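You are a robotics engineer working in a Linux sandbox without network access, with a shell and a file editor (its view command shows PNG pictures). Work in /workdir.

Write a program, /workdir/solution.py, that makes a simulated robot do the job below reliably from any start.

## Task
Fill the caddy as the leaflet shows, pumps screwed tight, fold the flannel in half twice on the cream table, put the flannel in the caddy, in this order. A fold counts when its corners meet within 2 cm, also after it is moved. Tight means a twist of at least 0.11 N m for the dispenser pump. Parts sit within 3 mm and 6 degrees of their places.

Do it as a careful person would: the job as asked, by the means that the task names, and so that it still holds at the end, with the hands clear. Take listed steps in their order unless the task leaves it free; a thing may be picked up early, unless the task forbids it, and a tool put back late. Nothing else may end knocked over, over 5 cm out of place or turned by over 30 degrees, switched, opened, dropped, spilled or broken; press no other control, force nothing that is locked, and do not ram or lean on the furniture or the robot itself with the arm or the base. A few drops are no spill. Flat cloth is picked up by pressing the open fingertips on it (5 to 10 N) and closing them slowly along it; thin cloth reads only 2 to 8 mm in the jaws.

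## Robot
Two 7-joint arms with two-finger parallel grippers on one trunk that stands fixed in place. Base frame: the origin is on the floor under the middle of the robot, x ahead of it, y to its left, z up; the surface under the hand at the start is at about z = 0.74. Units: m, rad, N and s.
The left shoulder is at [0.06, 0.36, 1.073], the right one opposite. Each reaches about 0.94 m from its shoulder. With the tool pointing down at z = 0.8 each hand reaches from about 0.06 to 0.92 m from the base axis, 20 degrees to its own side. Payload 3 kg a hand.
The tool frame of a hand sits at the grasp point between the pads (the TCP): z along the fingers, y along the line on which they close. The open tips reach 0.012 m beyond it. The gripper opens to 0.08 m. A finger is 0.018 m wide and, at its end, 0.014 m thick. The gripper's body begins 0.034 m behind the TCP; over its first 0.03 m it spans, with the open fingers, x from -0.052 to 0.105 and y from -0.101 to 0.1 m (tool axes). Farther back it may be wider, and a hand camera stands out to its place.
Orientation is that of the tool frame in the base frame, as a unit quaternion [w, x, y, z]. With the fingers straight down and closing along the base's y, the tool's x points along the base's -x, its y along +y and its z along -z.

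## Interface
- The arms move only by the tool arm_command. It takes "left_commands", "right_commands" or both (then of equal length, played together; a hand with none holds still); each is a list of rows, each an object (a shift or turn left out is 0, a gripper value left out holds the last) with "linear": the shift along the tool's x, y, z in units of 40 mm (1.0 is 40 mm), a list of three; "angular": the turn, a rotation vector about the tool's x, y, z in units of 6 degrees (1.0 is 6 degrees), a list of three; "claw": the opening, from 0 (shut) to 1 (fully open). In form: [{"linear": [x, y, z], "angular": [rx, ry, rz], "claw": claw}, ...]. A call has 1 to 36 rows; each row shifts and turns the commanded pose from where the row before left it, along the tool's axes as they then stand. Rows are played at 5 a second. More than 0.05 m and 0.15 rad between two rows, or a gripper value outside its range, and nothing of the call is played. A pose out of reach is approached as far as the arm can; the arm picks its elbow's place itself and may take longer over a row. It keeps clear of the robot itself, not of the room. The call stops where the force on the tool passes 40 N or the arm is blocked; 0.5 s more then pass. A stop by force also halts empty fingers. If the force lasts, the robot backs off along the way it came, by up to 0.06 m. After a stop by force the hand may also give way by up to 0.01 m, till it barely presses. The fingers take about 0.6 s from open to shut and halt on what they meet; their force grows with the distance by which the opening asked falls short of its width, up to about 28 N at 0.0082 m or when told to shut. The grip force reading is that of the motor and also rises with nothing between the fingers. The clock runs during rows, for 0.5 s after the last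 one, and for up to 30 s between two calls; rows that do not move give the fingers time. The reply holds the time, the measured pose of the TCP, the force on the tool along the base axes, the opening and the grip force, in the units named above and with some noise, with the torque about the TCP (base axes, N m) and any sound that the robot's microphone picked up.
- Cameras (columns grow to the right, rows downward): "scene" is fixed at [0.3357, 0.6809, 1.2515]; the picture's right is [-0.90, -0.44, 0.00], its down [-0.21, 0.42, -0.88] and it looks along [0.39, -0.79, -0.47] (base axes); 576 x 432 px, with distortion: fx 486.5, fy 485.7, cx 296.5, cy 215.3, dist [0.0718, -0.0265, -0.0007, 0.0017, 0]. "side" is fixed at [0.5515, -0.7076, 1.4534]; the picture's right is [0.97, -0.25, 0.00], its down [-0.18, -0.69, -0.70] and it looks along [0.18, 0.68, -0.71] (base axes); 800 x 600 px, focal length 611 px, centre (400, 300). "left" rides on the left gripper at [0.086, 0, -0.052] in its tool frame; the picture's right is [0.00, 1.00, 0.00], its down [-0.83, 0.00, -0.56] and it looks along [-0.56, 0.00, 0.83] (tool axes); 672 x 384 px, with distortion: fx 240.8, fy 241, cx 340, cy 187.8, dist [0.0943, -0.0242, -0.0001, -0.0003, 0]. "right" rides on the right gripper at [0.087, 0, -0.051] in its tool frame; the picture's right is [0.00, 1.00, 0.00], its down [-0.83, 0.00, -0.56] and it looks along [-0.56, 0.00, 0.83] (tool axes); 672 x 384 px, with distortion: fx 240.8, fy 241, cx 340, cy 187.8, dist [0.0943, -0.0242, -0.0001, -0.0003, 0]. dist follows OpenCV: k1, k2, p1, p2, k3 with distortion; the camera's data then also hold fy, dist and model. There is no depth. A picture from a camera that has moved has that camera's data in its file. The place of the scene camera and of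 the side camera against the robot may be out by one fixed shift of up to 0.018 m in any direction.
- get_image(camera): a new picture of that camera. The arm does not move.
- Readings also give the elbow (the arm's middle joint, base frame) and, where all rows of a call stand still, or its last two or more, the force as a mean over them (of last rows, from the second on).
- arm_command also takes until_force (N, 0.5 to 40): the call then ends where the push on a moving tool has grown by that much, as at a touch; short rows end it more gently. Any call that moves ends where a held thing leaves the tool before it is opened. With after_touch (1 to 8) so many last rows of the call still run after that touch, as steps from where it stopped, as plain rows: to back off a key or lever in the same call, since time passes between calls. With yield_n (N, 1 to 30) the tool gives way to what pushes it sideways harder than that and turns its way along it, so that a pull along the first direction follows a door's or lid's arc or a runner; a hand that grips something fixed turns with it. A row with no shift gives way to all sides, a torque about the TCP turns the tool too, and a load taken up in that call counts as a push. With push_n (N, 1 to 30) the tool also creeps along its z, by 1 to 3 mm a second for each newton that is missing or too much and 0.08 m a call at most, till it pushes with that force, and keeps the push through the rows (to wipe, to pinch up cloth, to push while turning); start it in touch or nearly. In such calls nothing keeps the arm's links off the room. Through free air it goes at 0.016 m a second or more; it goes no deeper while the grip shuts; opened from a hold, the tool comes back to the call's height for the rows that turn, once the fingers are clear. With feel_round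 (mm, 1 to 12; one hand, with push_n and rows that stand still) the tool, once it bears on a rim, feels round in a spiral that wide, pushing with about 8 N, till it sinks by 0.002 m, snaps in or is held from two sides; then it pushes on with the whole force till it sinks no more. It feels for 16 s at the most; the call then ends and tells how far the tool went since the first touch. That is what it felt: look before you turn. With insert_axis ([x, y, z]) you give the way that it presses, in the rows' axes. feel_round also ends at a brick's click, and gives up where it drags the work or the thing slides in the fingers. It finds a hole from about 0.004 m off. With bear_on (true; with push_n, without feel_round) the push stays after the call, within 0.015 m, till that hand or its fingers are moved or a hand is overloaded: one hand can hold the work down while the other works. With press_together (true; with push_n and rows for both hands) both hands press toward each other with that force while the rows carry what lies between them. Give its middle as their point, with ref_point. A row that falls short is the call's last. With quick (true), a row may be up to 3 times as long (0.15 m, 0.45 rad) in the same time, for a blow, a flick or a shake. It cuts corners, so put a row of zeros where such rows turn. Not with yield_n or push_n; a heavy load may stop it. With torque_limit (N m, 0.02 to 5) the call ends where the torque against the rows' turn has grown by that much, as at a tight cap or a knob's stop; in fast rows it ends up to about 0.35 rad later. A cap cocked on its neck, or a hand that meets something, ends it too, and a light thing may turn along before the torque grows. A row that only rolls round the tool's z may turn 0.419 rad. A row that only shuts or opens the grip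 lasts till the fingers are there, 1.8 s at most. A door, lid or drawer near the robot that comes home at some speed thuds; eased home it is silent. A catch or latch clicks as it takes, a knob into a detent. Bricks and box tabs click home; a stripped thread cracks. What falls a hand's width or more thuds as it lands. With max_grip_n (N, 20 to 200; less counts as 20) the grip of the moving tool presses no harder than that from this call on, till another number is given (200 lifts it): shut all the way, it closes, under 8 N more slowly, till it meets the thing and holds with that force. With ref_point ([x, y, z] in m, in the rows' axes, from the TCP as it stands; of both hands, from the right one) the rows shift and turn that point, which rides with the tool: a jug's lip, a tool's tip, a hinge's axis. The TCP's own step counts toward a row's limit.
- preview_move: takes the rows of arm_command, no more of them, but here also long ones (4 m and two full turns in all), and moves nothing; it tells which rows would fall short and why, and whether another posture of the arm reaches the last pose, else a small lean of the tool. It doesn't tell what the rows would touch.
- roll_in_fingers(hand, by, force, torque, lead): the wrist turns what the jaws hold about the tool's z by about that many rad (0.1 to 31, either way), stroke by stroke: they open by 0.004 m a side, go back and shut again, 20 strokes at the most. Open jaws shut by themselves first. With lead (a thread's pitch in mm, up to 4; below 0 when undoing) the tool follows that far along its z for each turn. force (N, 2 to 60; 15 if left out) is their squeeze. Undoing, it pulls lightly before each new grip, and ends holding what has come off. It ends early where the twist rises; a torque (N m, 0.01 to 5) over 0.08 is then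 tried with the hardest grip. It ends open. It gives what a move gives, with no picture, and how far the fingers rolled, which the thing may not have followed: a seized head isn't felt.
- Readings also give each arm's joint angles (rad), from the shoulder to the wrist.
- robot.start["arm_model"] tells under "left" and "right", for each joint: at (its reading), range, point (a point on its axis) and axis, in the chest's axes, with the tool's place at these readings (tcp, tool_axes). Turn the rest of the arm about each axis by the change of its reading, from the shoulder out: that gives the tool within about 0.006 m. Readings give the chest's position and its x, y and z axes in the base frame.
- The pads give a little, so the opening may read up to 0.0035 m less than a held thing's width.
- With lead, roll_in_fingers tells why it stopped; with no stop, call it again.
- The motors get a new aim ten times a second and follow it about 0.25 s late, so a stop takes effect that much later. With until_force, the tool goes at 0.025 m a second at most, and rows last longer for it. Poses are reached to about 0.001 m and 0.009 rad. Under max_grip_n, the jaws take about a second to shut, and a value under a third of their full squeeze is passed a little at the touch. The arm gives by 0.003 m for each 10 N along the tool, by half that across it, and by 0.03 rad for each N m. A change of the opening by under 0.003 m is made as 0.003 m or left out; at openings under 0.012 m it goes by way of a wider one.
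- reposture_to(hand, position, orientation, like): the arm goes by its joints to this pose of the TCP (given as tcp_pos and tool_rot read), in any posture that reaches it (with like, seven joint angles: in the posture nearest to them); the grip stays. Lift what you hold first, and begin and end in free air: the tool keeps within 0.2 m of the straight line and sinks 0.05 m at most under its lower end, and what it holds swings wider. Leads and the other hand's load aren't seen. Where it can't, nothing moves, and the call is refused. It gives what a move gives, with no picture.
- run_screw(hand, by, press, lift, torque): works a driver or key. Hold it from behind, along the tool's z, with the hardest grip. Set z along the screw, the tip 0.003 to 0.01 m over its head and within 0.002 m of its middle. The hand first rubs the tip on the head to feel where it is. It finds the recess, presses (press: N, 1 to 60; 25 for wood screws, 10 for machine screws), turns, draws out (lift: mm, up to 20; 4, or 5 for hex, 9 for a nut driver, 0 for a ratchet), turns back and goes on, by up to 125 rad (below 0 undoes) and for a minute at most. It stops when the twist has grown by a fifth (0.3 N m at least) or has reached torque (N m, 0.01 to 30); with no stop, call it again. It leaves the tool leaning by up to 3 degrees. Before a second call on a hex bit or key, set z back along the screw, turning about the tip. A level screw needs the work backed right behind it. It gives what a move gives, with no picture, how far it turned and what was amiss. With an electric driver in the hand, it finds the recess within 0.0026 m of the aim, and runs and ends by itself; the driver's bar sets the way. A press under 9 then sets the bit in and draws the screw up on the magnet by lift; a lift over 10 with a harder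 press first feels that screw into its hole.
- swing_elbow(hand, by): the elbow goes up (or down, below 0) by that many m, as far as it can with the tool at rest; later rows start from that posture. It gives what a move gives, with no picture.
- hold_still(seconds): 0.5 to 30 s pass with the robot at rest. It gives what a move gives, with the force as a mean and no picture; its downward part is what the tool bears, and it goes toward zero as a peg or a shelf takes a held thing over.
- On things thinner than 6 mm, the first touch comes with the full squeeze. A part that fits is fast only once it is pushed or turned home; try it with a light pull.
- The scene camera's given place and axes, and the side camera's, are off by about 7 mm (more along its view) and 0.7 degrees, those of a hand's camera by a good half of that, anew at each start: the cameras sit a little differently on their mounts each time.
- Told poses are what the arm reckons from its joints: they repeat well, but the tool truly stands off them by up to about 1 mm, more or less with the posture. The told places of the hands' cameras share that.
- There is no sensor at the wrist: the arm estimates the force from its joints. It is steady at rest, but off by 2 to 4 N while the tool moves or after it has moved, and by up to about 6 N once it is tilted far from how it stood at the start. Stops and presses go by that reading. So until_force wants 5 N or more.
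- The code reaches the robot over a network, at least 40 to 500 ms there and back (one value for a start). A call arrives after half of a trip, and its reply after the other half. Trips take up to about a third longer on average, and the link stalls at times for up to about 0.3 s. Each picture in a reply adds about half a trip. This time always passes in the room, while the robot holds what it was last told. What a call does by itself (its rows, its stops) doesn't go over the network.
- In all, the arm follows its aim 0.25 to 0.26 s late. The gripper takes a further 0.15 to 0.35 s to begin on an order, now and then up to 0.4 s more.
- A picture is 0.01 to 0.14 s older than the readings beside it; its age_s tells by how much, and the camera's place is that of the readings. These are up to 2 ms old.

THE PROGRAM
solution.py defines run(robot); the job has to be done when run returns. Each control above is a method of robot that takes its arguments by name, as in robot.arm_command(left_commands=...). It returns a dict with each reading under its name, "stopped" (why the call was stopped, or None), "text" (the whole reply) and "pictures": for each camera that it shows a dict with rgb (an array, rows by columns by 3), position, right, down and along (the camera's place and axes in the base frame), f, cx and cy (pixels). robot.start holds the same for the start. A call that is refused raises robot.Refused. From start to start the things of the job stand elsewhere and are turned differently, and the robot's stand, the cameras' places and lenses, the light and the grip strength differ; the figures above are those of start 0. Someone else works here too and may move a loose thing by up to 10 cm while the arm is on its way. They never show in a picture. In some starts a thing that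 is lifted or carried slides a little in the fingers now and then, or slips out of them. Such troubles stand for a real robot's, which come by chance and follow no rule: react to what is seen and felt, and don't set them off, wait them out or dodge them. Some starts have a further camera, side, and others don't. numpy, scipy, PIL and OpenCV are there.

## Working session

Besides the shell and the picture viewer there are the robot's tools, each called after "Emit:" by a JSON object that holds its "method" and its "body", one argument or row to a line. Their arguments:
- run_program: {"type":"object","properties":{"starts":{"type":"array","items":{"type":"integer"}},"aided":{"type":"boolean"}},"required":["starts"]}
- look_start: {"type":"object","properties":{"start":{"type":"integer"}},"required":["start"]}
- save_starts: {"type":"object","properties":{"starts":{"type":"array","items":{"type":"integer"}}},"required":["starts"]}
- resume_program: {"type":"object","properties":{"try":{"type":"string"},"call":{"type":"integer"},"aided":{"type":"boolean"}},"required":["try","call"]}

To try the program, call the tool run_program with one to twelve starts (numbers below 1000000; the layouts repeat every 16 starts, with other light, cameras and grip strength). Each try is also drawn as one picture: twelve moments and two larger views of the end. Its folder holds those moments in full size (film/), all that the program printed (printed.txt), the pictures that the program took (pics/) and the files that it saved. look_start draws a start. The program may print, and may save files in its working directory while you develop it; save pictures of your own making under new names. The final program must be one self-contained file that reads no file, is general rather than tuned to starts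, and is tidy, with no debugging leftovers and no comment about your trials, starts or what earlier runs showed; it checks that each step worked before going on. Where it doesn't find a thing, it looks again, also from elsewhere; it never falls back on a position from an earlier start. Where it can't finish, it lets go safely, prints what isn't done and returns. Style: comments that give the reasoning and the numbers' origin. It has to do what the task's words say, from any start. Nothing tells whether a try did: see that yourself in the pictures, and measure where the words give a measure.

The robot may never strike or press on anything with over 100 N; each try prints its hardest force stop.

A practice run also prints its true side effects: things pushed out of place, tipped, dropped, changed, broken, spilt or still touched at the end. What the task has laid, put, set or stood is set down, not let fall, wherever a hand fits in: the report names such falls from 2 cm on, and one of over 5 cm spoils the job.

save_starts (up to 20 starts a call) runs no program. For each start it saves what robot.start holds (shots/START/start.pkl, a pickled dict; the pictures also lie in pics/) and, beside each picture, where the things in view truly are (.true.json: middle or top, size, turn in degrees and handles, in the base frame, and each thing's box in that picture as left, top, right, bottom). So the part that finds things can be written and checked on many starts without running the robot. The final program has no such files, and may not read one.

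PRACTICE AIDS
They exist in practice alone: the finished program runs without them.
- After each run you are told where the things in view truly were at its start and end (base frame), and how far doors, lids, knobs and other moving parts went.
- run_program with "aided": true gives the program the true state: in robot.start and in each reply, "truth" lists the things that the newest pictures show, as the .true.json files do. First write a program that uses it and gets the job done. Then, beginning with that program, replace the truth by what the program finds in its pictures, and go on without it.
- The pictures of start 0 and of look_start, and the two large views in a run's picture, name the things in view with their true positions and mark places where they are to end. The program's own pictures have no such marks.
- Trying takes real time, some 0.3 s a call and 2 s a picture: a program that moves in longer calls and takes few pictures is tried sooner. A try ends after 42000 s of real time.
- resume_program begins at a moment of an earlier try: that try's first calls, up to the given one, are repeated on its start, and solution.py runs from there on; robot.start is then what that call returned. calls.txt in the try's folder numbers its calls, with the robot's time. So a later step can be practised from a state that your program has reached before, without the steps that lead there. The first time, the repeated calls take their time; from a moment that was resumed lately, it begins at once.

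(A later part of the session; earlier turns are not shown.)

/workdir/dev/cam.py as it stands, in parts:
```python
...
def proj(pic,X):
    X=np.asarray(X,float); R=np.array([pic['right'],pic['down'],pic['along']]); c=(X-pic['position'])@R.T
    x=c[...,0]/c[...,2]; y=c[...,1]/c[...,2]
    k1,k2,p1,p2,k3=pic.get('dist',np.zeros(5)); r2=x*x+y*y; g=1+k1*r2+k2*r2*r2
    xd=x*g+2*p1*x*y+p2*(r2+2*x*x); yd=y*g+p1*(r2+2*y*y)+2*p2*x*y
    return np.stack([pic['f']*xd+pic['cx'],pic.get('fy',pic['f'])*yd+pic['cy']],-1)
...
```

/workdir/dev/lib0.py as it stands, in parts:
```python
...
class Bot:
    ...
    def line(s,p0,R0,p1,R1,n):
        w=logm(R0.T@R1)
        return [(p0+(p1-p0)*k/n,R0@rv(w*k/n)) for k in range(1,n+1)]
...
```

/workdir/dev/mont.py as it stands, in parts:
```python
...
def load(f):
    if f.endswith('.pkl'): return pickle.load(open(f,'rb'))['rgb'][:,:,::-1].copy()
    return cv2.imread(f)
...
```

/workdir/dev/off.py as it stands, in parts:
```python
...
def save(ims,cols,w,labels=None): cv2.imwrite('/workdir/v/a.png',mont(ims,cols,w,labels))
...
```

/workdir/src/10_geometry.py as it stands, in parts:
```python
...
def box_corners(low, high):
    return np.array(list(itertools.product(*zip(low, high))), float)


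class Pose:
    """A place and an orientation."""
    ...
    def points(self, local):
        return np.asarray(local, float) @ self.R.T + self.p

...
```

View /workdir/runs/011_start4/film.png

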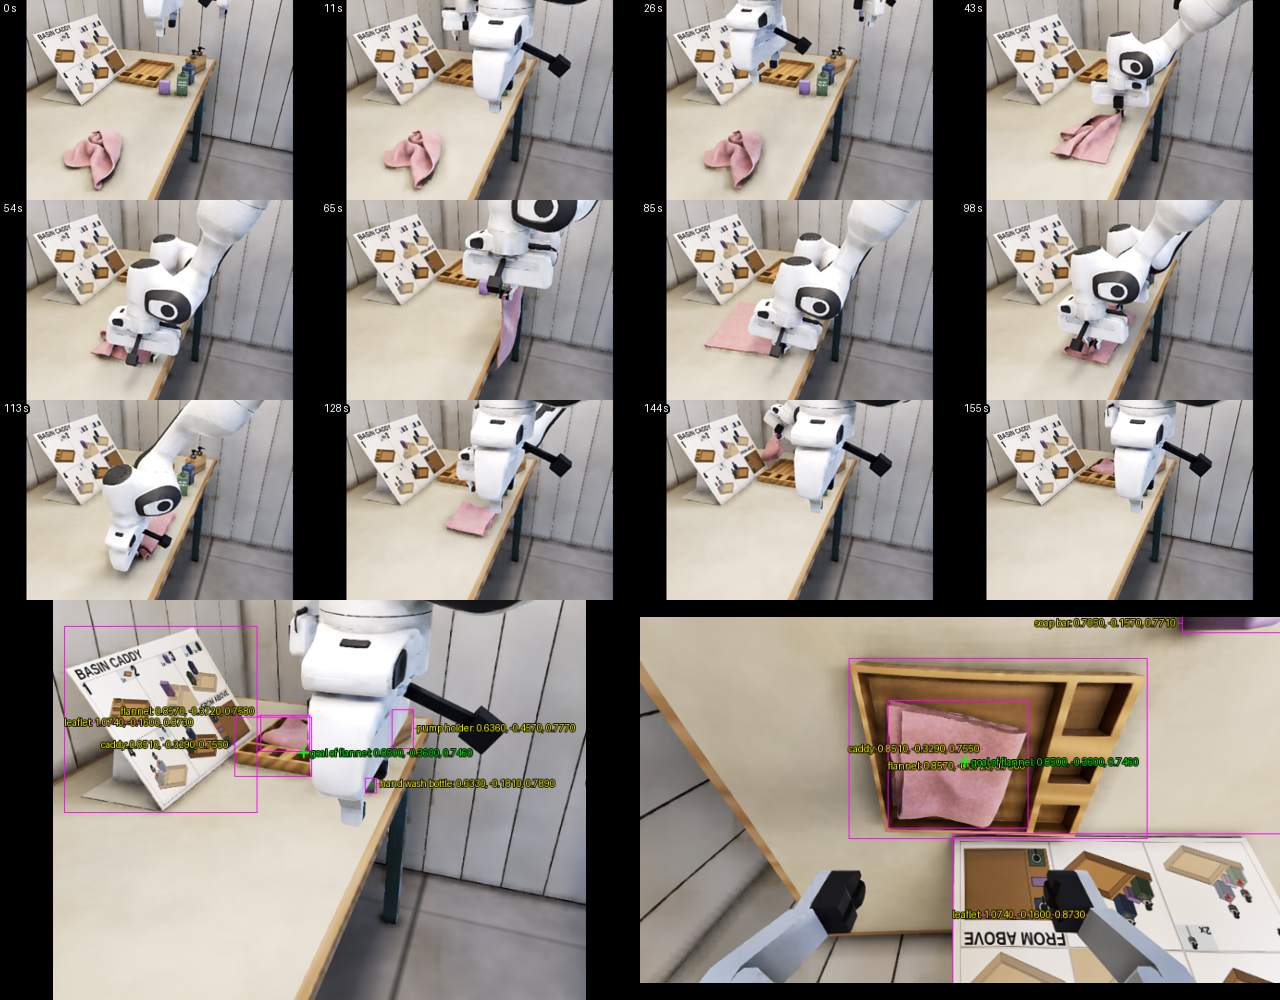

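```bash
cd /workdir; cat dev/e7.py | head -80; ls runs/007_start0 runs/006_start9 runs/002_start0 runs/003_start1; cat dev/mont.py dev/cam.py
```

```text
BATCH=8
YC=0.11
def look(S,h,tag): S.tag=tag; return h.look()
def park(A): return Pose([0.5,-0.3,1.03],tool(30))
def over(S,A,tag,xy=(0.66,0.11)):
    L,R=A.hands
    A.move({L:[L.pose.raised_to(max(L.pose.p[2],0.86)),Pose(at(xy,1.02),tool(0))],R:[R.pose.raised_to(max(R.pose.p[2],0.9)),park(A)]},opening=None,settle=1)
    L.grip(WIDE); look(S,L,tag); return S.cloth(tag)
def jaw(xy,z,inward,side,lean=0):
    # closing axis along `inward`; side=+1: yaw = inward-90
    return Pose(at(xy,z),tool(inward-90*side,lean,inward))
def tipz(op,lean,under):
    return TABLE+under+TIP*math.cos(math.radians(lean))-op/2*math.sin(math.radians(lean))
def pinch(S,A,spots,V,under=0.0015,tag=None):
    """spots: hand -> (hem point, inward heading, side)"""
    op=V['op']; routes={}; paths={}; n=max(4,round(op/0.007))
    for h,(p,a,side) in spots.items():
        u=towards(a); c=p+u*(V['outer']+op/2)
        z0=TABLE+TIP+under if not V['lean'] else TABLE+TIP*math.cos(math.radians(V['lean']))+(op/2+0.004)*math.sin(math.radians(V['lean']))-0.001
        d=jaw(c,z0,a,side,V['lean']); routes[h]=[d.raised_to(0.83),d.raised_to(z0+0.015)]
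        e=jaw(c+u*V['anchor']*(op/2-0.003),TABLE+TIP+under,a,side,V['lean'])
        paths[h]=(d,e)
    A.move({h:r[:1] for h,r in routes.items()},opening=op,settle=1)
    if tag:
        for h in spots: look(S,h,tag+'h'+h.name[0])
    A.move({h:r[1:] for h,r in routes.items()},settle=1)
    A.move({h:[p[0]] for h,p in paths.items()},speed=0.04,settle=1,pressing=True); f=[h.force[2] for h in spots]
    ok=A.play({h:[d.between(e,min(1,k/n)) for k in range(1,n+3)] for h,(d,e) in paths.items()},[op*max(0,1-k/n) for k in range(1,n+3)],pressing=True)
    if not ok: A.grip(list(spots),0)
    f2=[h.force[2] for h in spots]; w=[h.width for h in spots]
    A.move({h:[h.aim.shifted([0,0,0.03])] for h in spots},speed=0.08)
    log('pinch',V,'F',f,f2,'w',w,[h.width for h in spots]); 
    if tag:
        for h in spots: look(S,h,tag+'p'+h.name[0])
    return all(h.width>0.002 for h in spots)
def release(S,A,inward,op,anchor):
    n=max(3,round(op/0.009))
    A.play({h:[h.aim.shifted(at(-towards(a)*anchor*op/2*k/n,0)) for k in list(range(1,n+1))+[n,n]] for h,a in inward.items()},[0.006+op*k/n for k in list(range(1,n+1))+[n,n]])
V1=[dict(op=0.04,outer=0.008,anchor=0,lean=0),dict(op=0.032,outer=0.008,anchor=1,lean=0),dict(op=0.035,outer=-0.003,anchor=1,lean=7),
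    dict(op=0.045,outer=-0.003,anchor=0,lean=6),dict(op=0.04,outer=0.003,anchor=1,lean=3),dict(op=0.04,outer=0.014,anchor=0,lean=0)]
RL=[dict(z=0.016,lean=0,anchor=1,op=None),dict(z=0.010,lean=0,anchor=1,op=None),dict(z=0.020,lean=20,anchor=0,op=0.025)]
def bring(S,A,k):
    L=A.left; d=Pose([0.706,0.373,0.7535],tool(-50))
    A.move({L:[d.raised_to(0.83),d.raised_to(0.768)],A.right:[A.right.pose.raised_to(1.03),park(A)]},opening=0.04,settle=1)
    L.move(d,speed=0.04,settle=1,pressing=True)
    if not A.play({L:[d.shifted([0,0,1e-5*i]) for i in range(8)]},[0.04*max(0,1-i/6) for i in range(1,9)],pressing=True): L.grip(0)
    log('bring w',L.width)
    L.move(*[Pose([x,y,0.765],tool(a)) for x,y,a in((0.68,0.39,-30),(0.645,0.32,30),(0.645,0.2,80),(0.665,0.0,100))],speed=0.15)
    if k%3==0: L.move(L.pose.raised_to(0.758)); L.grip(0.05)
    if k%3==1: L.move(L.pose.raised_to(0.7555),speed=0.04,pressing=True); release(S,A,{L:0},0.065,0)
    if k%3==2: L.grip(0.06)
def take(S,A,c,V,tag):
    for V in (V,V1[0],V1[5]):
        c=S.cloth(); l,r=c[0,:2],c[3,:2]; v=unit(l-r); a=heading(v)-90; ins=min(0.025,(dist(l,r)-0.222)/2)
        log('hem',dist(l,r),a)
        if ins<0.008: ins=0.008
        if pinch(S,A,{A.left:(l-v*ins,a,1),A.right:(r+v*ins,a,-1)},V,tag=tag): return V,min(dist(l,r)/2-ins+0.002,0.118)
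        A.move({h:[h.pose.raised_to(0.766)] for h in A.hands},speed=0.1); release(S,A,{h:a for h in A.hands},0.04,1); A.move({h:[h.pose.raised_to(0.83)] for h in A.hands})
    raise Trouble('no pinch')
def pair(A,x,z,half,lean=0,y=YC,a=0):
    out={}
    for h,s in((A.left,1),(A.right,-1)):
        p=at(np.array([x,y])+towards(a+90)*s*half,z); q=Pose(p,tool(a-90*s,lean,a))
        out[h]=q if h.stretch(q)<0.695 else h.leaning(p,a-90*s,least=lean)
    return out
def go2(A,*stages,**kw): return A.move({h:[s[h] for s in stages] for h in A.hands},**kw)
def spread(S,A,V,Rl):
    V,half=take(S,A,None,V,'a'); depth=V['op']+V['outer']; ztd=0.755+0.277-depth
    go2(A,{h:h.pose.raised_to(0.88) for h in A.hands},pair(A,0.66,ztd+0.04,half),pair(A,0.86,ztd+0.025,half,35),speed=0.15,settle=2); S.cloth('hang')
    xe=0.60+depth
    go2(A,pair(A,0.85,ztd-0.01,half,35),pair(A,xe+0.03,0.785,half,Rl['lean']),pair(A,xe,0.746+Rl['z'],half,Rl['lean']),speed=0.12,settle=1); S.cloth('laid'); log('tcp',A.left.pose.p,A.right.pose.p,'depth',depth)
    look(S,A.left,'laid')
    release(S,A,{h:0 for h in A.hands},Rl['op'] or V['op'],Rl['anchor']); S.cloth('opened')
def fold1(S,A,V,Rl):
    V,half=take(S,A,None,V,'b'); depth=V['op']+V['outer']; ztd=0.755+0.277-depth
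    go2(A,{h:h.pose.raised_to(0.86) for h in A.hands},pair(A,0.68,0.95,half),pair(A,0.61,ztd+0.035,half),speed=0.15,settle=3); S.cloth('hang2')
    go2(A,pair(A,0.62,ztd-0.005,half),pair(A,0.785,ztd-0.16,half,24),pair(A,0.72,0.81,half,Rl['lean']),speed=0.12,settle=1); c=S.cloth('half')
    look(S,A.left,'halfl'); look(S,A.right,'halfr')
    def goal(c,z,back=0):
        l,r=c[1,:2],c[2,:2]; a=heading(l-r)-90; m=(l+r)/2+towards(a)*(depth-0.012+back)
runs/002_start0:
calls.txt
film
film.png
pics
printed.txt
shot_v0.pkl
shot_v1.pkl
shot_v2.pkl
shot_v3.pkl
shot_v4.pkl
shot_v5.pkl
shot_v6.pkl
shot_v7.pkl
solution.py

runs/003_start1:
calls.txt
film
film.png
pics
printed.txt
shot_a0.pkl
shot_a1.pkl
shot_a2.pkl
shot_a3.pkl
shot_a4.pkl
shot_a5.pkl
shot_a6.pkl
shot_a7.pkl
shot_a8.pkl
shot_b120.pkl
shot_b60.pkl
solution.py

runs/006_start9:
calls.txt
film
film.png
log.txt
pics
printed.txt
shot_p0.pkl
shot_p1.pkl
shot_p2.pkl
shot_p3.pkl
shot_p4.pkl
shot_p4s.pkl
shot_p5.pkl
shot_p6.pkl
shot_p7.pkl
solution.py

runs/007_start0:
calls.txt
film
film.png
log.txt
pics
printed.txt
shot_brought.pkl
shot_end_r.pkl
shot_fold1.pkl
shot_fold1r.pkl
shot_fold2.pkl
shot_fold2r.pkl
shot_h_h.pkl
shot_h_s.pkl
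shot_half_l.pkl
shot_heap.pkl
shot_near_l.pkl
shot_p_l.pkl
shot_q_l.pkl
shot_r_l.pkl
shot_s0.pkl
shot_s1.pkl
shot_s2.pkl
shot_s3.pkl
shot_s4.pkl
shot_s5.pkl
shot_sl0.pkl
shot_sl1.pkl
shot_sl2.pkl
shot_spread.pkl
shot_spreadr.pkl
shot_t_r.pkl
shot_t_s.pkl
shot_u_r.pkl
solution.py
truth.pkl
import sys,cv2,numpy as np,pickle
def load(f):
    if f.endswith('.pkl'): return pickle.load(open(f,'rb'))['rgb'][:,:,::-1].copy()
    return cv2.imread(f)
def mont(ims,cols,w,labels=None):
    out=[]
    h=max(int(round(i.shape[0]*w/i.shape[1])) for i in ims)
    for k,i in enumerate(ims):
        r=cv2.resize(i,(w,int(round(i.shape[0]*w/i.shape[1]))),interpolation=cv2.INTER_AREA if w<i.shape[1] else cv2.INTER_CUBIC)
        c=np.zeros((h,w,3),np.uint8); c[:r.shape[0]]=r
        if labels: cv2.putText(c,labels[k],(3,14),0,0.5,(0,0,0),3); cv2.putText(c,labels[k],(3,14),0,0.5,(0,255,255),1)
        out.append(c)
    while len(out)%cols: out.append(np.zeros_like(out[0]))
    return np.vstack([np.hstack(out[r:r+cols]) for r in range(0,len(out),cols)])
if __name__=='__main__':
    o,cols,w=sys.argv[1],int(sys.argv[2]),int(sys.argv[3]); fs=sys.argv[4:]
    cv2.imwrite(o,mont([load(f) for f in fs],cols,w,[f.split('/')[-1][:-4] for f in fs]))
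import numpy as np,cv2,pickle
def proj(pic,X):
    X=np.asarray(X,float); R=np.array([pic['right'],pic['down'],pic['along']]); c=(X-pic['position'])@R.T
    x=c[...,0]/c[...,2]; y=c[...,1]/c[...,2]
    k1,k2,p1,p2,k3=pic.get('dist',np.zeros(5)); r2=x*x+y*y; g=1+k1*r2+k2*r2*r2
    xd=x*g+2*p1*x*y+p2*(r2+2*x*x); yd=y*g+p1*(r2+2*y*y)+2*p2*x*y
    return np.stack([pic['f']*xd+pic['cx'],pic.get('fy',pic['f'])*yd+pic['cy']],-1)
def ortho(pic,c,yaw,z,hx,hy,res):
    a=np.radians(yaw); xs=np.arange(-hx,hx,res); ys=np.arange(hy,-hy,-res); U,V=np.meshgrid(xs,ys)
    X=np.stack([c[0]+U*np.cos(a)-V*np.sin(a),c[1]+U*np.sin(a)+V*np.cos(a),0*U+z],-1)
    uv=proj(pic,X).astype(np.float32)
    return cv2.remap(pic['rgb'][:,:,::-1].copy(),uv[...,0],uv[...,1],cv2.INTER_CUBIC)
def grid(im,hx,hy,res,step=0.01):
    for k in range(-40,41):
        x=int(round((k*step+hx)/res)); y=int(round((hy-k*step)/res))
        for j in range(-40,41):
            yy=int(round((hy-j*step)/res))
            cv2.circle(im,(x,yy),1,(0,0,255) if k%5==0 and j%5==0 else (255,255,0),-1)
    return im
```

```bash
cd /workdir; python3 dev/mont.py v/a.png 4 330 runs/002_start0/shot_v*.pkl; ls v | head -30; cat runs/007_start0/solution.py | sed -n '/^def survey/,/^def /p' | head -40
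```

```text
a.png
all_left.png
all_right.png
all_scene.png
all_side.png
b.png
def survey(b):
    b.go2([([0.55,0.3,1.05],down(0)),view([0.75,-0.28,0.74],0,15,0.38)],still=1,v=0.24); b.look('right','s0'); b.look('side')
    c=b.thing('caddy')[0]['centre']
    pickle.dump(b.things(),open('truth.pkl','wb'))
    for k,y in enumerate((0,70,-70)):
        b.go('right',view(c,y,30,0.28),still=1,v=0.24); b.look('right',f's{k+1}')
    b.go('right',view([0.64,-0.17,0.78],0,20,0.25),still=1,v=0.24); b.look('right','s4')
    b.go('right',view([0.64,-0.40,0.78],0,20,0.25),still=1,v=0.24); b.look('right','s5')
    for n,dst in (('soap bar',(0.61,-0.6)),('hand wash bottle',(0.7,-0.61))):
        t=b.thing(n)[0]; g=t['centre'][:2]; a=t['yaw'] if n[0]=='s' else t['yaw']+90; z=0.785 if n[0]=='s' else 0.812
        if n[0]=='s' and np.linalg.norm(np.array(g)-b.thing('hand wash bottle')[0]['centre'][:2])<0.16: a+=90; z=0.795
        b.go('right',(P(g,0.93),down(a)),(P(g,z),None),claw=1,v=0.24); b.grip('right',0); b.look('right','h_'+n[0])
        b.go('right',(P(g,0.97),None),(P(dst,0.97),down(0)),(P(dst,z+0.002),None),v=0.24,still=1); b.grip('right',1); b.go('right',(P(dst,0.97),None),v=0.24)
    for k,r in enumerate((0,45,-45)):
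        b.go('left',view(c,-50,50,0.44,r),still=1,v=0.24); b.look('left',f'sl{k}')
    b.go2([view([0.765,0.273,0.75],0,5,0.28),([0.62,-0.17,0.98],down(50))],still=1,v=0.24); b.look('left','heap')
def pinch1(b,h,g,yaw,op=0.04,dz=0,toward=None):
```

View /workdir/v/a.png

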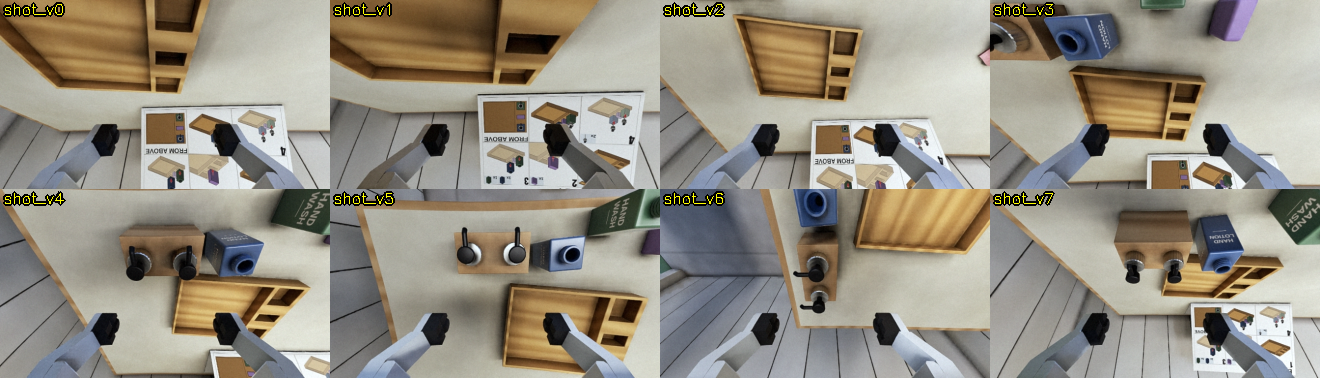

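```bash
cd /workdir; python3 - <<'E'
import pickle,cv2,numpy as np,glob,sys
sys.path.insert(0,'dev')
from mont import *
a=load('runs/002_start0/shot_v1.pkl')[180:,290:660][::-1,::-1]
ims=[cv2.resize(a,None,fx=3.4,fy=3.4,interpolation=cv2.INTER_CUBIC)]
cv2.imwrite('v/b.png',ims[0])
E
python3 dev/mont.py v/a.png 4 330 runs/003_start1/shot_*.pkl
```

```text
(no output)
```

View /workdir/v/b.png

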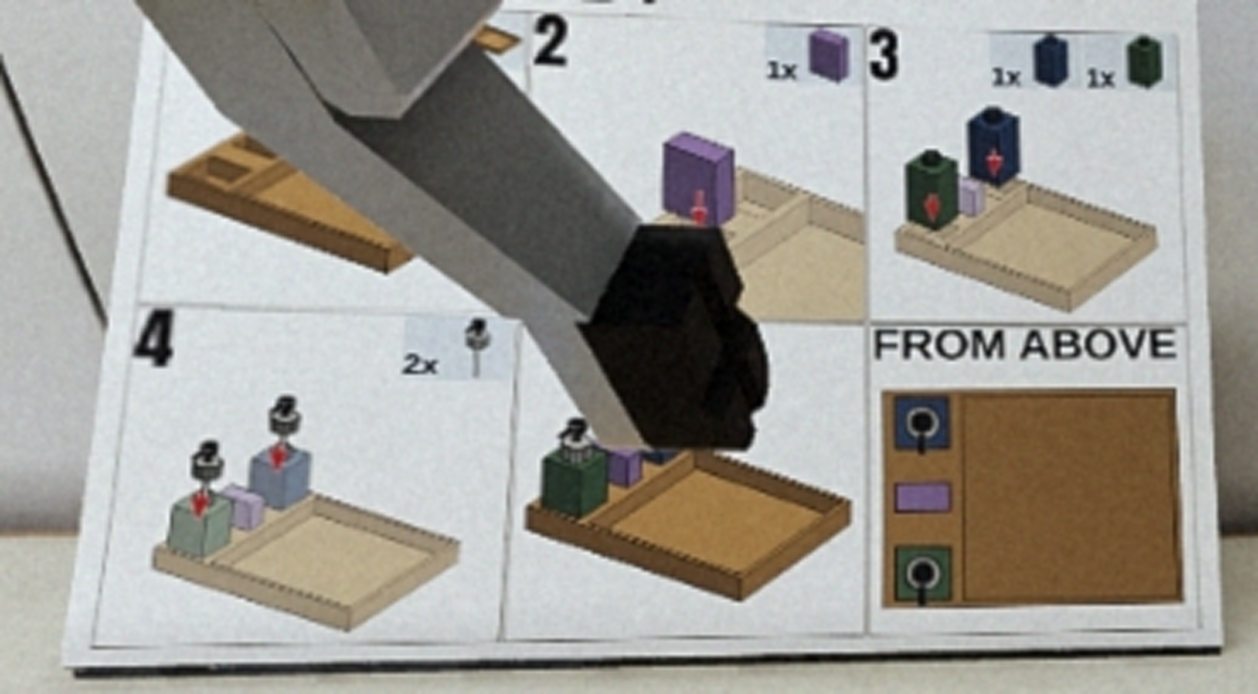

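View /workdir/v/a.png

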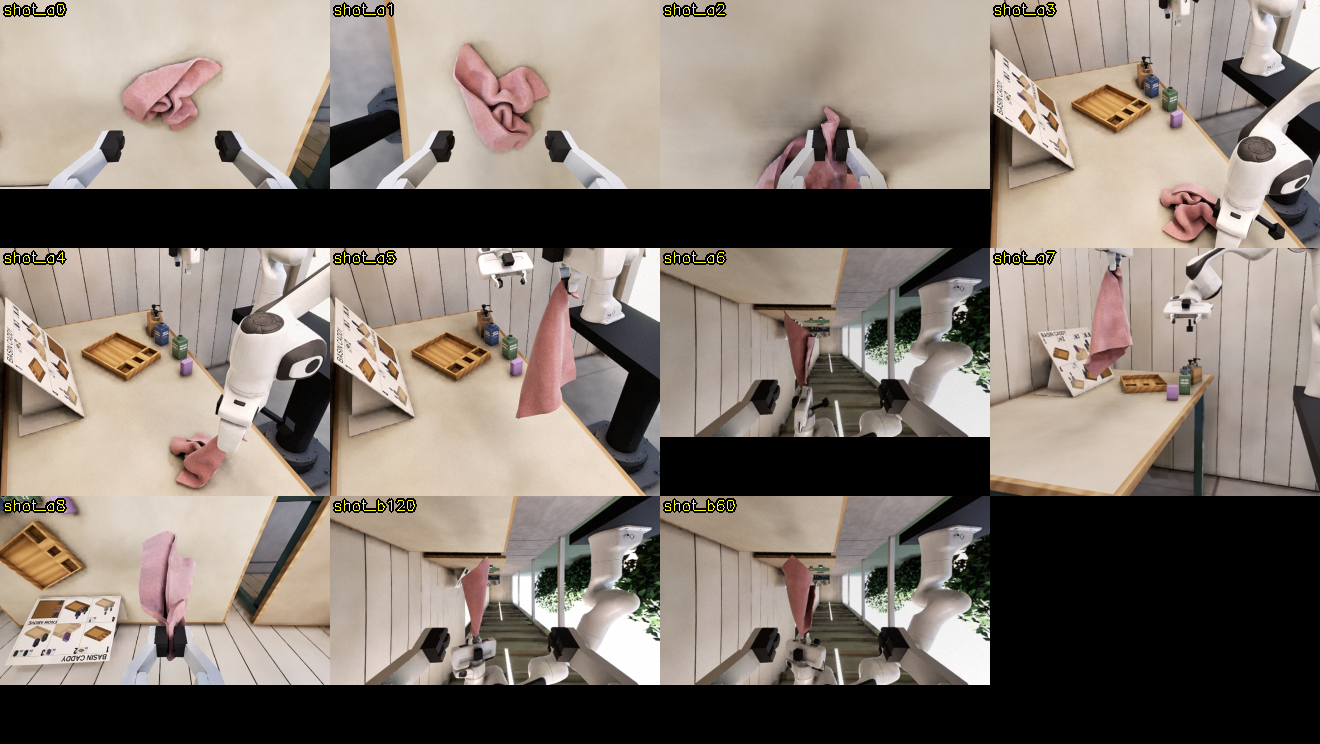

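```bash
cd /workdir; sed -n '/^def pump/,/^def [a-oq-z]/p;/^def rigid/,/^def /p' runs/006_start9/solution.py | head -70; grep -v ' shot ' runs/006_start9/log.txt | cut -c1-230 | head -90
```

```text
def pump_exp(b,var):
    h='right'
    b.look('side')
    cad=b.thing('caddy')[0]; bot=b.thing('hand wash bottle')[0]; hol=b.thing('pump holder')[0]
    pumps=b.thing('dispenser pump')
    pk=np.array(cad['centre'][:2])+(rz(math.radians(cad['yaw']))@[-0.097,-0.0675,0])[:2]
    g=bot['centre'][:2]; R=down(bot['yaw']+90)
    b.go(h,(P(g,0.93),R)); b.go(h,(P(g,0.812),R),v=0.1); b.show(h)
    b.grip(h,0); b.show(h,'gripped'); b.look(h,'p0')
    R=down(cad['yaw']+90)
    b.go(h,(P(g,0.86),None),(P(pk,0.86),R),(P(pk,0.848),R),v=0.12); b.go(h,(P(pk,0.848),R)); b.show(h); b.look(h,'p1'); st(b,'hand wash bottle','caddy')
    b.go(h,(P(pk,0.812),R),v=0.025,until_force=6); b.show(h,'in'); st(b,'hand wash bottle','caddy')
    b.grip(h,0.8); b.go(h,(P(pk,0.93),R)); st(b,'hand wash bottle','caddy'); b.look(h,'p2')
    neck=np.array(b.thing('hand wash bottle')[0]['centre'][:2])
    pu=max(pumps,key=lambda t:t['centre'][1]); a=pu['yaw']+90
    g=np.array(pu['centre'][:2])+0.007*dirv(a); R=down(a)
    b.go(h,(P(g,0.93),R),claw=0.6); b.go(h,(P(g,0.829),R),v=0.08); b.grip(h,0); b.show(h,'pump'); b.look(h,'p3')
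    b.go(h,(P(g,0.93),R),v=0.08); b.show(h); b.look(h,'p4'); b.look('side','p4s'); st(b,'dispenser pump')
    R=down(cad['yaw']+90+180)
    b.go(h,(P(g,0.935),down(90)),(P(neck,0.935),R),(P(neck,0.925),R)); b.go(h,(P(neck,0.925),R)); b.show(h); b.look(h,'p5'); st(b,'dispenser pump')
    b.go(h,(P(neck,0.865),R),v=0.04); b.show(h)
    b.go(h,(P(neck,0.835),R),v=0.015,until_force=6); b.show(h,'seat'); log(b.extra()); b.look(h,'p6'); st(b,'dispenser pump','hand wash bottle')
    if var==1:
        for stroke in range(3):
            for k in range(6):
                b.take(b.r.arm_command(right_commands=[{'angular':[0,0,2.5]}]*3,push_n=5,torque_limit=0.25)); b.show(h,'turn'); log(b.extra()); st(b,'dispenser pump','hand wash bottle','caddy')
                if b.rep['stopped']: break
            if b.rep['stopped']: break
            b.grip(h,1); b.take(b.r.arm_command(right_commands=[{'angular':[0,0,-3.75]}]*8)); 
            b.take(b.r.arm_command(right_commands=[{'angular':[0,0,-3.75]}]*4)); b.grip(h,0); b.show(h,'regrip')
    else:
        for k in range(4):
            b.take(b.r.roll_in_fingers(hand=h,by=6.0,force=15,torque=0.2,lead=3)); b.show(h,'roll'); log(b.extra()); st(b,'dispenser pump','hand wash bottle','caddy')
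            if b.rep['stopped']: break
    b.grip(h,1); b.go(h,(b.pos(h)+[0,0,0.08],None)); b.look(h,'p7'); st(b,'dispenser pump','hand wash bottle','caddy')

def drag_exp(b,var):
 t=4.6 right p=[0.636, -0.2042, 0.8125] q=[0.002, -0.095, 0.995, 0.001] F=[-1.4, -0.3, -0.5] M=[0.0, -0.2, 0.12] w=0.0799 g=0.1 j=[0.162, 0.546, 0.099, 2.037, -0.096, 0.559, 0.138] stop=None
gripped t=6.7 right p=[0.6359, -0.2045, 0.8124] q=[0.002, -0.096, 0.995, 0.0] F=[-0.8, 0.3, -0.8] M=[-0.08, -0.18, 0.16] w=0.0461 g=23.0 j=[0.162, 0.546, 0.099, 2.037, -0.098, 0.559, 0.14] stop=None
 t=11.2 right p=[0.7481, -0.2488, 0.8473] q=[0.0, -0.129, 0.992, 0.004] F=[-0.5, -0.6, -1.9] M=[0.04, -0.02, 0.16] w=0.0461 g=22.8 j=[0.073, 0.728, 0.099, 1.593, -0.08, 0.824, -0.054] stop=None
    hand wash bottle [([0.749, -0.249, 0.825], -75.0, 0, [0.776, 0.874])]
    caddy [([0.839, -0.325, 0.755], -75.0, 0, [0.74, 0.77])]
STOPPED stopped in row 8 (right hand): the force on the tool changed by as much as was asked; the 
in t=14.5 right p=[0.7492, -0.2486, 0.8183] q=[0.0, -0.134, 0.991, -0.003] F=[-0.9, -0.5, -0.8] M=[0.11, 0.02, 0.2] w=0.0461 g=22.9 j=[0.086, 0.782, 0.089, 1.58, -0.098, 0.784, -0.052] stop=stopped in row 8 (right hand): the force
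    hand wash bottle [([0.749, -0.249, 0.795], -75.0, 0, [0.746, 0.844])]
    caddy [([0.839, -0.325, 0.755], -75.0, 0, [0.74, 0.77])]
    hand wash bottle [([0.749, -0.25, 0.795], -75.0, 0, [0.746, 0.844])]
    caddy [([0.839, -0.325, 0.755], -75.0, 0, [0.74, 0.77])]
pump t=24.4 right p=[0.6338, -0.363, 0.8292] q=[0.0, 0.0, 1.0, -0.001] F=[0.1, -1.6, 0.3] M=[0.16, 0.09, 0.07] w=0.031 g=22.8 j=[-0.03, 0.459, 0.023, 2.131, -0.023, 0.552, 0.012] stop=None
 t=27.2 right p=[0.634, -0.3628, 0.9296] q=[-0.002, 0.0, 1.0, 0.003] F=[-0.1, 0.3, -0.7] M=[-0.06, -0.01, 0.1] w=0.031 g=23.3 j=[-0.035, 0.26, 0.031, 2.115, -0.003, 0.768, -0.003] stop=None
    dispenser pump [([0.627, -0.364, 0.906], -90.0, 0, [0.854, 0.959]), ([0.627, -0.423, 0.805], -90.0, 0, [0.753, 0.858])]
 t=35.8 right p=[0.7486, -0.2498, 0.926] q=[0.0, 0.991, 0.133, -0.003] F=[0.0, -1.2, -0.2] M=[0.19, 0.15, 0.01] w=0.031 g=22.7 j=[-0.232, 0.668, 0.485, 1.56, -0.351, 1.005, -3.053] stop=None
    dispenser pump [([0.755, -0.249, 0.902], 106.0, 0, [0.849, 0.955]), ([0.627, -0.423, 0.805], -90.0, 0, [0.753, 0.858])]
 t=38.9 right p=[0.7491, -0.2496, 0.8642] q=[-0.001, 0.992, 0.129, 0.001] F=[-0.6, -0.4, -0.5] M=[-0.08, -0.1, 0.18] w=0.031 g=22.9 j=[-0.213, 0.757, 0.452, 1.58, -0.393, 0.894, -3.021] stop=None
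STOPPED stopped in row 5 (right hand): the force on the tool changed by as much as was asked; the 
seat t=40.8 right p=[0.7492, -0.2498, 0.8548] q=[-0.001, 0.992, 0.129, 0.002] F=[-0.5, -0.9, 0.7] M=[-0.03, -0.23, 0.13] w=0.031 g=22.9 j=[-0.211, 0.773, 0.447, 1.578, -0.401, 0.88, -3.016] stop=stopped in row 5 (right hand): the 
["right joints allow a turn about the tool's z of: [5.76, -0.873]", "stopped in row 5 (right hand): the force on the tool changed by as much as was asked; the commanded pose now lies on the row's line, as far along as the tool got
    dispenser pump [([0.756, -0.249, 0.831], 106.0, 0, [0.779, 0.884]), ([0.627, -0.423, 0.805], -90.0, 0, [0.753, 0.858])]
    hand wash bottle [([0.75, -0.251, 0.795], -76.0, 0, [0.746, 0.844])]
roll t=61.2 right p=[0.7486, -0.2501, 0.8518] q=[0.002, -0.269, 0.963, 0.0] F=[-0.8, 0.3, 0.8] M=[-0.04, -0.12, -0.02] w=0.0479 g=0.0 j=[0.162, 0.717, -0.005, 1.595, 0.005, 0.827, -0.389] stop=None
['fingers rolled: 6.004', 'strokes: 3']
    dispenser pump [([0.755, -0.246, 0.828], 123.0, 0, [0.776, 0.881]), ([0.627, -0.423, 0.805], -90.0, 0, [0.753, 0.858])]
    hand wash bottle [([0.749, -0.249, 0.795], -77.0, 0, [0.746, 0.844])]
    caddy [([0.839, -0.325, 0.755], -75.0, 0, [0.74, 0.77])]
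roll t=90.7 right p=[0.7485, -0.2494, 0.8495] q=[-0.003, -0.4, 0.916, 0.0] F=[-0.3, 0.0, 0.0] M=[-0.05, -0.11, 0.06] w=0.0479 g=0.0 j=[0.073, 0.728, 0.103, 1.585, -0.093, 0.841, -0.611] stop=None
['fingers rolled: 6.004', 'strokes: 4']
    dispenser pump [([0.754, -0.244, 0.825], 140.0, 0, [0.773, 0.878]), ([0.627, -0.423, 0.805], -90.0, 0, [0.753, 0.858])]
    hand wash bottle [([0.749, -0.25, 0.795], -78.0, 0, [0.746, 0.844])]
    caddy [([0.839, -0.325, 0.755], -75.0, 0, [0.74, 0.77])]
roll t=120.2 right p=[0.7483, -0.2491, 0.847] q=[-0.008, -0.522, 0.853, -0.003] F=[-0.7, 0.8, 0.3] M=[-0.15, -0.13, 0.17] w=0.0479 g=0.1 j=[0.01, 0.742, 0.182, 1.576, -0.175, 0.852, -0.836] stop=None
['fingers rolled: 6.004', 'strokes: 4']
    dispenser pump [([0.752, -0.243, 0.823], 156.0, 0, [0.77, 0.875]), ([0.627, -0.423, 0.805], -90.0, 0, [0.753, 0.858])]
    hand wash bottle [([0.749, -0.25, 0.795], -78.0, 0, [0.746, 0.844])]
    caddy [([0.839, -0.325, 0.755], -75.0, 0, [0.74, 0.77])]
roll t=136.1 right p=[0.7481, -0.2499, 0.8464] q=[-0.006, -0.497, 0.868, -0.002] F=[0.0, -0.7, 0.2] M=[-0.02, 0.01, 0.11] w=0.0482 g=0.0 j=[0.014, 0.74, 0.173, 1.581, -0.168, 0.845, -0.784] stop=the twist at the wrist rose to the 
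['fingers rolled: 0.733', 'strokes: 2', 'stopped: the twist at the wrist rose to the torque asked for']
    dispenser pump [([0.756, -0.248, 0.822], 106.0, 0, [0.77, 0.875]), ([0.627, -0.423, 0.805], -90.0, 0, [0.753, 0.858])]
    hand wash bottle [([0.749, -0.25, 0.795], -75.0, 0, [0.746, 0.844])]
    caddy [([0.839, -0.326, 0.755], -76.0, 0, [0.74, 0.77])]
    dispenser pump [([0.756, -0.248, 0.822], 106.0, 0, [0.77, 0.875]), ([0.627, -0.423, 0.805], -90.0, 0, [0.753, 0.858])]
    hand wash bottle [([0.749, -0.25, 0.795], -75.0, 0, [0.746, 0.844])]
    caddy [([0.839, -0.326, 0.755], -76.0, 0, [0.74, 0.77])]
```

```bash
cd /workdir; python3 - <<'E'
import json,glob,numpy as np
for k in range(16):
    T={}
    for f in glob.glob(f'shots/{k}/pics/*.true.json'):
        d=json.load(open(f)); d=d['things'] if isinstance(d,dict) else d
        for t in d:
            if 'centre' in t: T[t['name']]=t
    o=[]
    for n in ('caddy','soap bar','hand wash bottle','hand lotion bottle','pump holder','leaflet'):
        t=T.get(n); o.append('%.3f,%6.3f,%4d'%(t['centre'][0],t['centre'][1],t['yaw']) if t else '-'*17)
    c=T['caddy']; a=np.radians(c['yaw']); R=np.array([[np.cos(a),-np.sin(a)],[np.sin(a),np.cos(a)]])
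    r=[np.linalg.norm(np.array(c['centre'][:2])+R@[-0.0966,y]-[0.06,-0.36]) for y in(-0.0677,0,0.0677)]
    print(k,' | '.join(o),np.round(r,3))
print(T['leaflet'])
E
```

```text
0 0.823,-0.261, -95 | 0.634,-0.119,  -3 | 0.597,-0.214, -89 | 0.650,-0.313, -86 | 0.648,-0.416, -90 | ----------------- [0.732 0.796 0.86 ]
1 0.837,-0.288, -62 | 0.639,-0.087,  14 | 0.614,-0.200, -79 | 0.643,-0.324, -70 | 0.631,-0.434,-101 | ----------------- [0.683 0.748 0.814]
2 0.829,-0.226,-111 | 0.667,-0.001,  22 | 0.649,-0.221, -93 | 0.616,-0.290, -80 | 0.653,-0.473,-111 | ----------------- [0.781 0.834 0.89 ]
3 0.831,-0.213, -93 | 0.654,-0.003,  16 | 0.656,-0.208,-117 | 0.664,-0.309,-105 | 0.664,-0.479,-122 | ----------------- [0.75  0.813 0.877]
4 0.851,-0.329, -92 | 0.705,-0.157,   8 | 0.633,-0.181, -79 | 0.636,-0.295,-102 | 0.636,-0.457,-108 | ----------------- [0.738 0.805 0.871]
5 0.816,-0.211, -87 | 0.597,-0.130,   3 | 0.613,-0.192, -92 | 0.647,-0.305, -75 | 0.667,-0.430,-122 | ----------------- [0.725 0.79  0.856]
6 0.826,-0.237,-108 | 0.604,-0.095,  28 | 0.612,-0.203, -68 | 0.608,-0.318, -85 | 0.723,-0.502, -97 | ----------------- [0.769 0.824 0.882]
7 0.822,-0.213, -98 | 0.636,-0.024,  32 | 0.655,-0.182, -87 | 0.608,-0.307, -91 | 0.632,-0.433, -98 | ----------------- [0.752 0.813 0.874]
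8 0.852,-0.306,-106 | 0.721,-0.101,   0 | 0.650,-0.189,-106 | 0.673,-0.277,-104 | 0.662,-0.480, -90 | ----------------- [0.772 0.832 0.893]
9 0.839,-0.325, -75 | 0.719,-0.009,  -9 | 0.636,-0.204, -79 | 0.614,-0.285, -64 | 0.634,-0.393, -90 | ----------------- [0.697 0.765 0.832]
10 0.791,-0.174, -97 | 0.634,-0.068, -27 | 0.631,-0.204, -83 | 0.622,-0.326, -71 | 0.625,-0.435,-103 | ----------------- [0.735 0.794 0.855]
11 0.851,-0.273,-112 | 0.637,-0.066, -25 | 0.655,-0.184, -67 | 0.640,-0.303, -53 | 0.654,-0.469, -91 | ----------------- [0.791 0.846 0.903]
12 0.841,-0.214,-118 | 0.641,-0.035,   1 | 0.636,-0.197, -74 | 0.634,-0.278, -70 | ----------------- | ----------------- [0.81  0.858 0.908]
13 0.829,-0.294, -82 | 0.726,-0.001,  16 | 0.643,-0.195, -90 | 0.628,-0.305, -67 | 0.652,-0.421, -72 | ----------------- [0.705 0.773 0.84 ]
14 0.838,-0.345,-111 | 0.622,-0.224,  29 | 0.703,-0.111, -72 | 0.608,-0.301,-120 | 0.608,-0.411, -93 | ----------------- [0.761 0.819 0.88 ]
15 0.847,-0.291, -93 | 0.721,-0.028, -17 | 0.724,-0.109, -74 | 0.659,-0.299, -98 | 0.661,-0.411, -74 | ----------------- [0.744 0.809 0.875]Traceback (most recent call last):
  File "<stdin>", line 14, in <module>
KeyError: 'leaflet'
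```

```bash
cd /workdir; sed -n '/^def drag_exp/,/^def [a-ce-z]/p' runs/006_start9/solution.py | head -40; for k in 0 1 4 10 11 13 14; do if grep -q caddy runs/006_start$k/log.txt; then echo == $k; grep -v ' shot ' runs/006_start$k/log.txt | cut -c1-200 | sed 's/q=\[[^]]*\]//; s/j=\[.*//' | head -22; fi; done
```

```text
def drag_exp(b,var):
    h='right'; b.look('side')
    cad=b.thing('caddy')[0]; c=np.array(cad['centre'][:2]); ps=cad['yaw']
    loc=np.array([-0.02,-0.095,0]); g=c+(rz(math.radians(ps))@loc)[:2]; R=down(ps+180)
    b.go(h,(P(g,0.93),R),claw=0.4); b.go(h,(P(g,0.764),R),v=0.1); b.grip(h,0); b.show(h,'wall'); st(b,'caddy')
    for d,da in (((0,-0.07),0),((0.03,0),0),((0,0),20),((0,0),15)):
        c=c+d; ps+=da; g=c+(rz(math.radians(ps))@loc)[:2]
        b.go(h,(P(g,0.764),down(ps+180)),v=0.04); b.show(h,'drag'); log('want',c,ps); st(b,'caddy')
    b.grip(h,0.4); b.go(h,(P(g,0.93),None)); st(b,'caddy')
    b.go(h,([0.62,0.05,0.93],down(0)),([0.62,0.05,0.76],None),claw=0.5); b.show(h)
    for k in range(5):
        b.take(b.r.arm_command(right_commands=[{'linear':[0,0,0.05]},{},{},{}])); b.show(h,'step')
    for k in range(2):
        b.take(b.r.arm_command(right_commands=[{},{},{}])); b.show(h,'zero')
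    b.go(h,([0.62,0.05,0.93],None))

def run(robot):
== 1
 t=4.8 right p=[0.6149, -0.1993, 0.8118]  F=[1.3, 0.6, -0.8] M=[-0.26, 0.11, 0.03] w=0.0799 g=0.2 
gripped t=7.2 right p=[0.6147, -0.1997, 0.8115]  F=[1.1, -0.1, -1.2] M=[-0.18, 0.11, 0.04] w=0.0461 g=27.6 
 t=12.2 right p=[0.7319, -0.2337, 0.8483]  F=[-0.1, 1.1, -6.1] M=[-0.25, -0.01, 0.01] w=0.0461 g=27.9 
    hand wash bottle [([0.731, -0.234, 0.826], -62.0, 0, [0.777, 0.875])]
    caddy [([0.837, -0.288, 0.755], -62.0, 0, [0.74, 0.77])]
STOPPED stopped in row 8 (right hand): the force on the tool changed by as much as was asked; the 
in t=15.7 right p=[0.7322, -0.2338, 0.8174]  F=[1.0, 0.9, -5.7] M=[-0.17, 0.19, -0.06] w=0.0461 g=27.5 
    hand wash bottle [([0.732, -0.235, 0.795], -62.0, 0, [0.746, 0.844])]
    caddy [([0.837, -0.288, 0.755], -62.0, 0, [0.74, 0.77])]
    hand wash bottle [([0.732, -0.235, 0.795], -62.0, 0, [0.746, 0.844])]
    caddy [([0.837, -0.288, 0.755], -62.0, 0, [0.74, 0.77])]
pump t=26.4 right p=[0.6355, -0.4042, 0.8295]  F=[1.3, 0.1, -1.2] M=[-0.14, 0.2, -0.09] w=0.0308 g=28.1 
 t=29.5 right p=[0.637, -0.4048, 0.9303]  F=[0.1, 0.0, -1.8] M=[-0.17, -0.03, -0.06] w=0.0308 g=27.2 
    dispenser pump [([0.63, -0.404, 0.906], -102.0, 0, [0.853, 0.959]), ([0.618, -0.462, 0.805], -101.0, 0, [0.753, 0.858])]
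 t=38.9 right p=[0.7316, -0.2354, 0.9247]  F=[2.1, 1.1, -3.5] M=[-0.15, 0.16, -0.04] w=0.0308 g=27.7 
    dispenser pump [([0.738, -0.233, 0.901], 118.0, 0, [0.848, 0.953]), ([0.618, -0.462, 0.805], -101.0, 0, [0.753, 0.858])]
 t=42.2 right p=[0.7325, -0.2348, 0.8647]  F=[2.0, -0.1, -2.3] M=[-0.11, 0.29, -0.05] w=0.0308 g=28.2 
STOPPED stopped in row 6 (right hand): the force on the tool changed by as much as was asked; the 
seat t=44.5 right p=[0.7324, -0.2344, 0.855]  F=[1.8, 1.8, -2.1] M=[-0.41, 0.15, 0.01] w=0.0308 g=28.0 
["right joints allow a turn about the tool's z of: [5.934, -0.698]", "stopped in row 6 (right hand): the force on the tool changed by as much as was asked; the commanded pose now lies on the row's lin
    dispenser pump [([0.738, -0.232, 0.831], 118.0, 0, [0.779, 0.884]), ([0.618, -0.462, 0.805], -101.0, 0, [0.753, 0.858])]
    hand wash bottle [([0.732, -0.235, 0.795], -62.0, 0, [0.746, 0.844])]
== 10
wall t=7.6 right p=[0.6993, -0.1435, 0.7639]  F=[-0.5, 0.2, 0.3] M=[0.4, 0.0, 0.13] w=0.006 g=36.6 
    caddy [([0.791, -0.174, 0.755], -97.0, 0, [0.74, 0.77])]
drag t=11.0 right p=[0.6995, -0.2119, 0.7642]  F=[-0.6, 1.1, 0.9] M=[0.16, 0.1, 0.13] w=0.006 g=35.9 
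want [ 0.791 -0.244] -97.0
    caddy [([0.791, -0.243, 0.755], -97.0, 0, [0.74, 0.771])]
drag t=12.6 right p=[0.7296, -0.2127, 0.7645]  F=[0.1, 0.0, -0.4] M=[-0.1, 0.24, -0.11] w=0.006 g=35.7 
want [ 0.821 -0.244] -97.0
    caddy [([0.822, -0.243, 0.755], -97.0, 0, [0.74, 0.771])]
drag t=14.4 right p=[0.7237, -0.2462, 0.7638]  F=[2.4, 0.0, 0.0] M=[0.16, 0.69, -0.14] w=0.006 g=35.8 
want [ 0.821 -0.244] -77.0
    caddy [([0.82, -0.243, 0.755], -77.0, 0, [0.74, 0.77])]
drag t=16.1 right p=[0.7276, -0.2703, 0.7641]  F=[0.4, 1.5, 0.0] M=[-0.29, 0.15, 0.12] w=0.006 g=35.8 
want [ 0.821 -0.244] -62.0
    caddy [([0.82, -0.243, 0.755], -62.0, 0, [0.74, 0.77])]
    caddy [([0.82, -0.243, 0.755], -62.0, 0, [0.74, 0.77])]
SHORT time: 23.7
left_tcp_pos: [0.6348, 0.1604, 1.0183]
left_tool_rot: [-0.001, -0.002, 1.0, -0.003]
left_contact_force: [1.9, 1.2, 1.9]
left_moment: [-0.34, 0.24, -0.02]
left_grip_width: 0.08
left_gripper_force: 0.0
```

```bash
cd /workdir; python3 - <<'E'
import pickle,cv2,numpy as np,glob,sys
sys.path.insert(0,'dev')
from off import *
from cam import proj
ims=[]
for k,cam,hand in((0,'side','right'),(1,'side','right'),(3,'scene','left'),(5,'scene','left'),(0,'scene','right'),(0,'side','left')):
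    st=pickle.load(open(f'shots/{k}/start.pkl','rb'))
    if cam not in st['pictures']: continue
    pic=st['pictures'][cam]; q=st[hand+'_tool_rot']; P=Pose(st[hand+'_tcp_pos'],Rotation.from_quat(list(q[1:])+[q[0]]).as_matrix())
    im=cv2.resize(np.asarray(pic['rgb'])[:,:,::-1].astype(np.uint8),None,fx=2,fy=2,interpolation=cv2.INTER_CUBIC)
    c=box_corners([-0.052,-0.101,-0.064],[0.105,0.1,-0.034]); uv=proj(pic,P.points(c))*2
    for i in range(8):
        for j in range(i):
            if (c[i]!=c[j]).sum()==1: cv2.line(im,tuple(uv[i].astype(int)),tuple(uv[j].astype(int)),(0,0,255),1)
    m=uv.mean(0).astype(int); x0=np.clip(m[0]-330,0,im.shape[1]-660); y0=np.clip(m[1]-280,0,im.shape[0]-500)
    ims.append(im[y0:y0+500,x0:x0+660])
save(ims,3,440)
E
```

```text
(no output)
```

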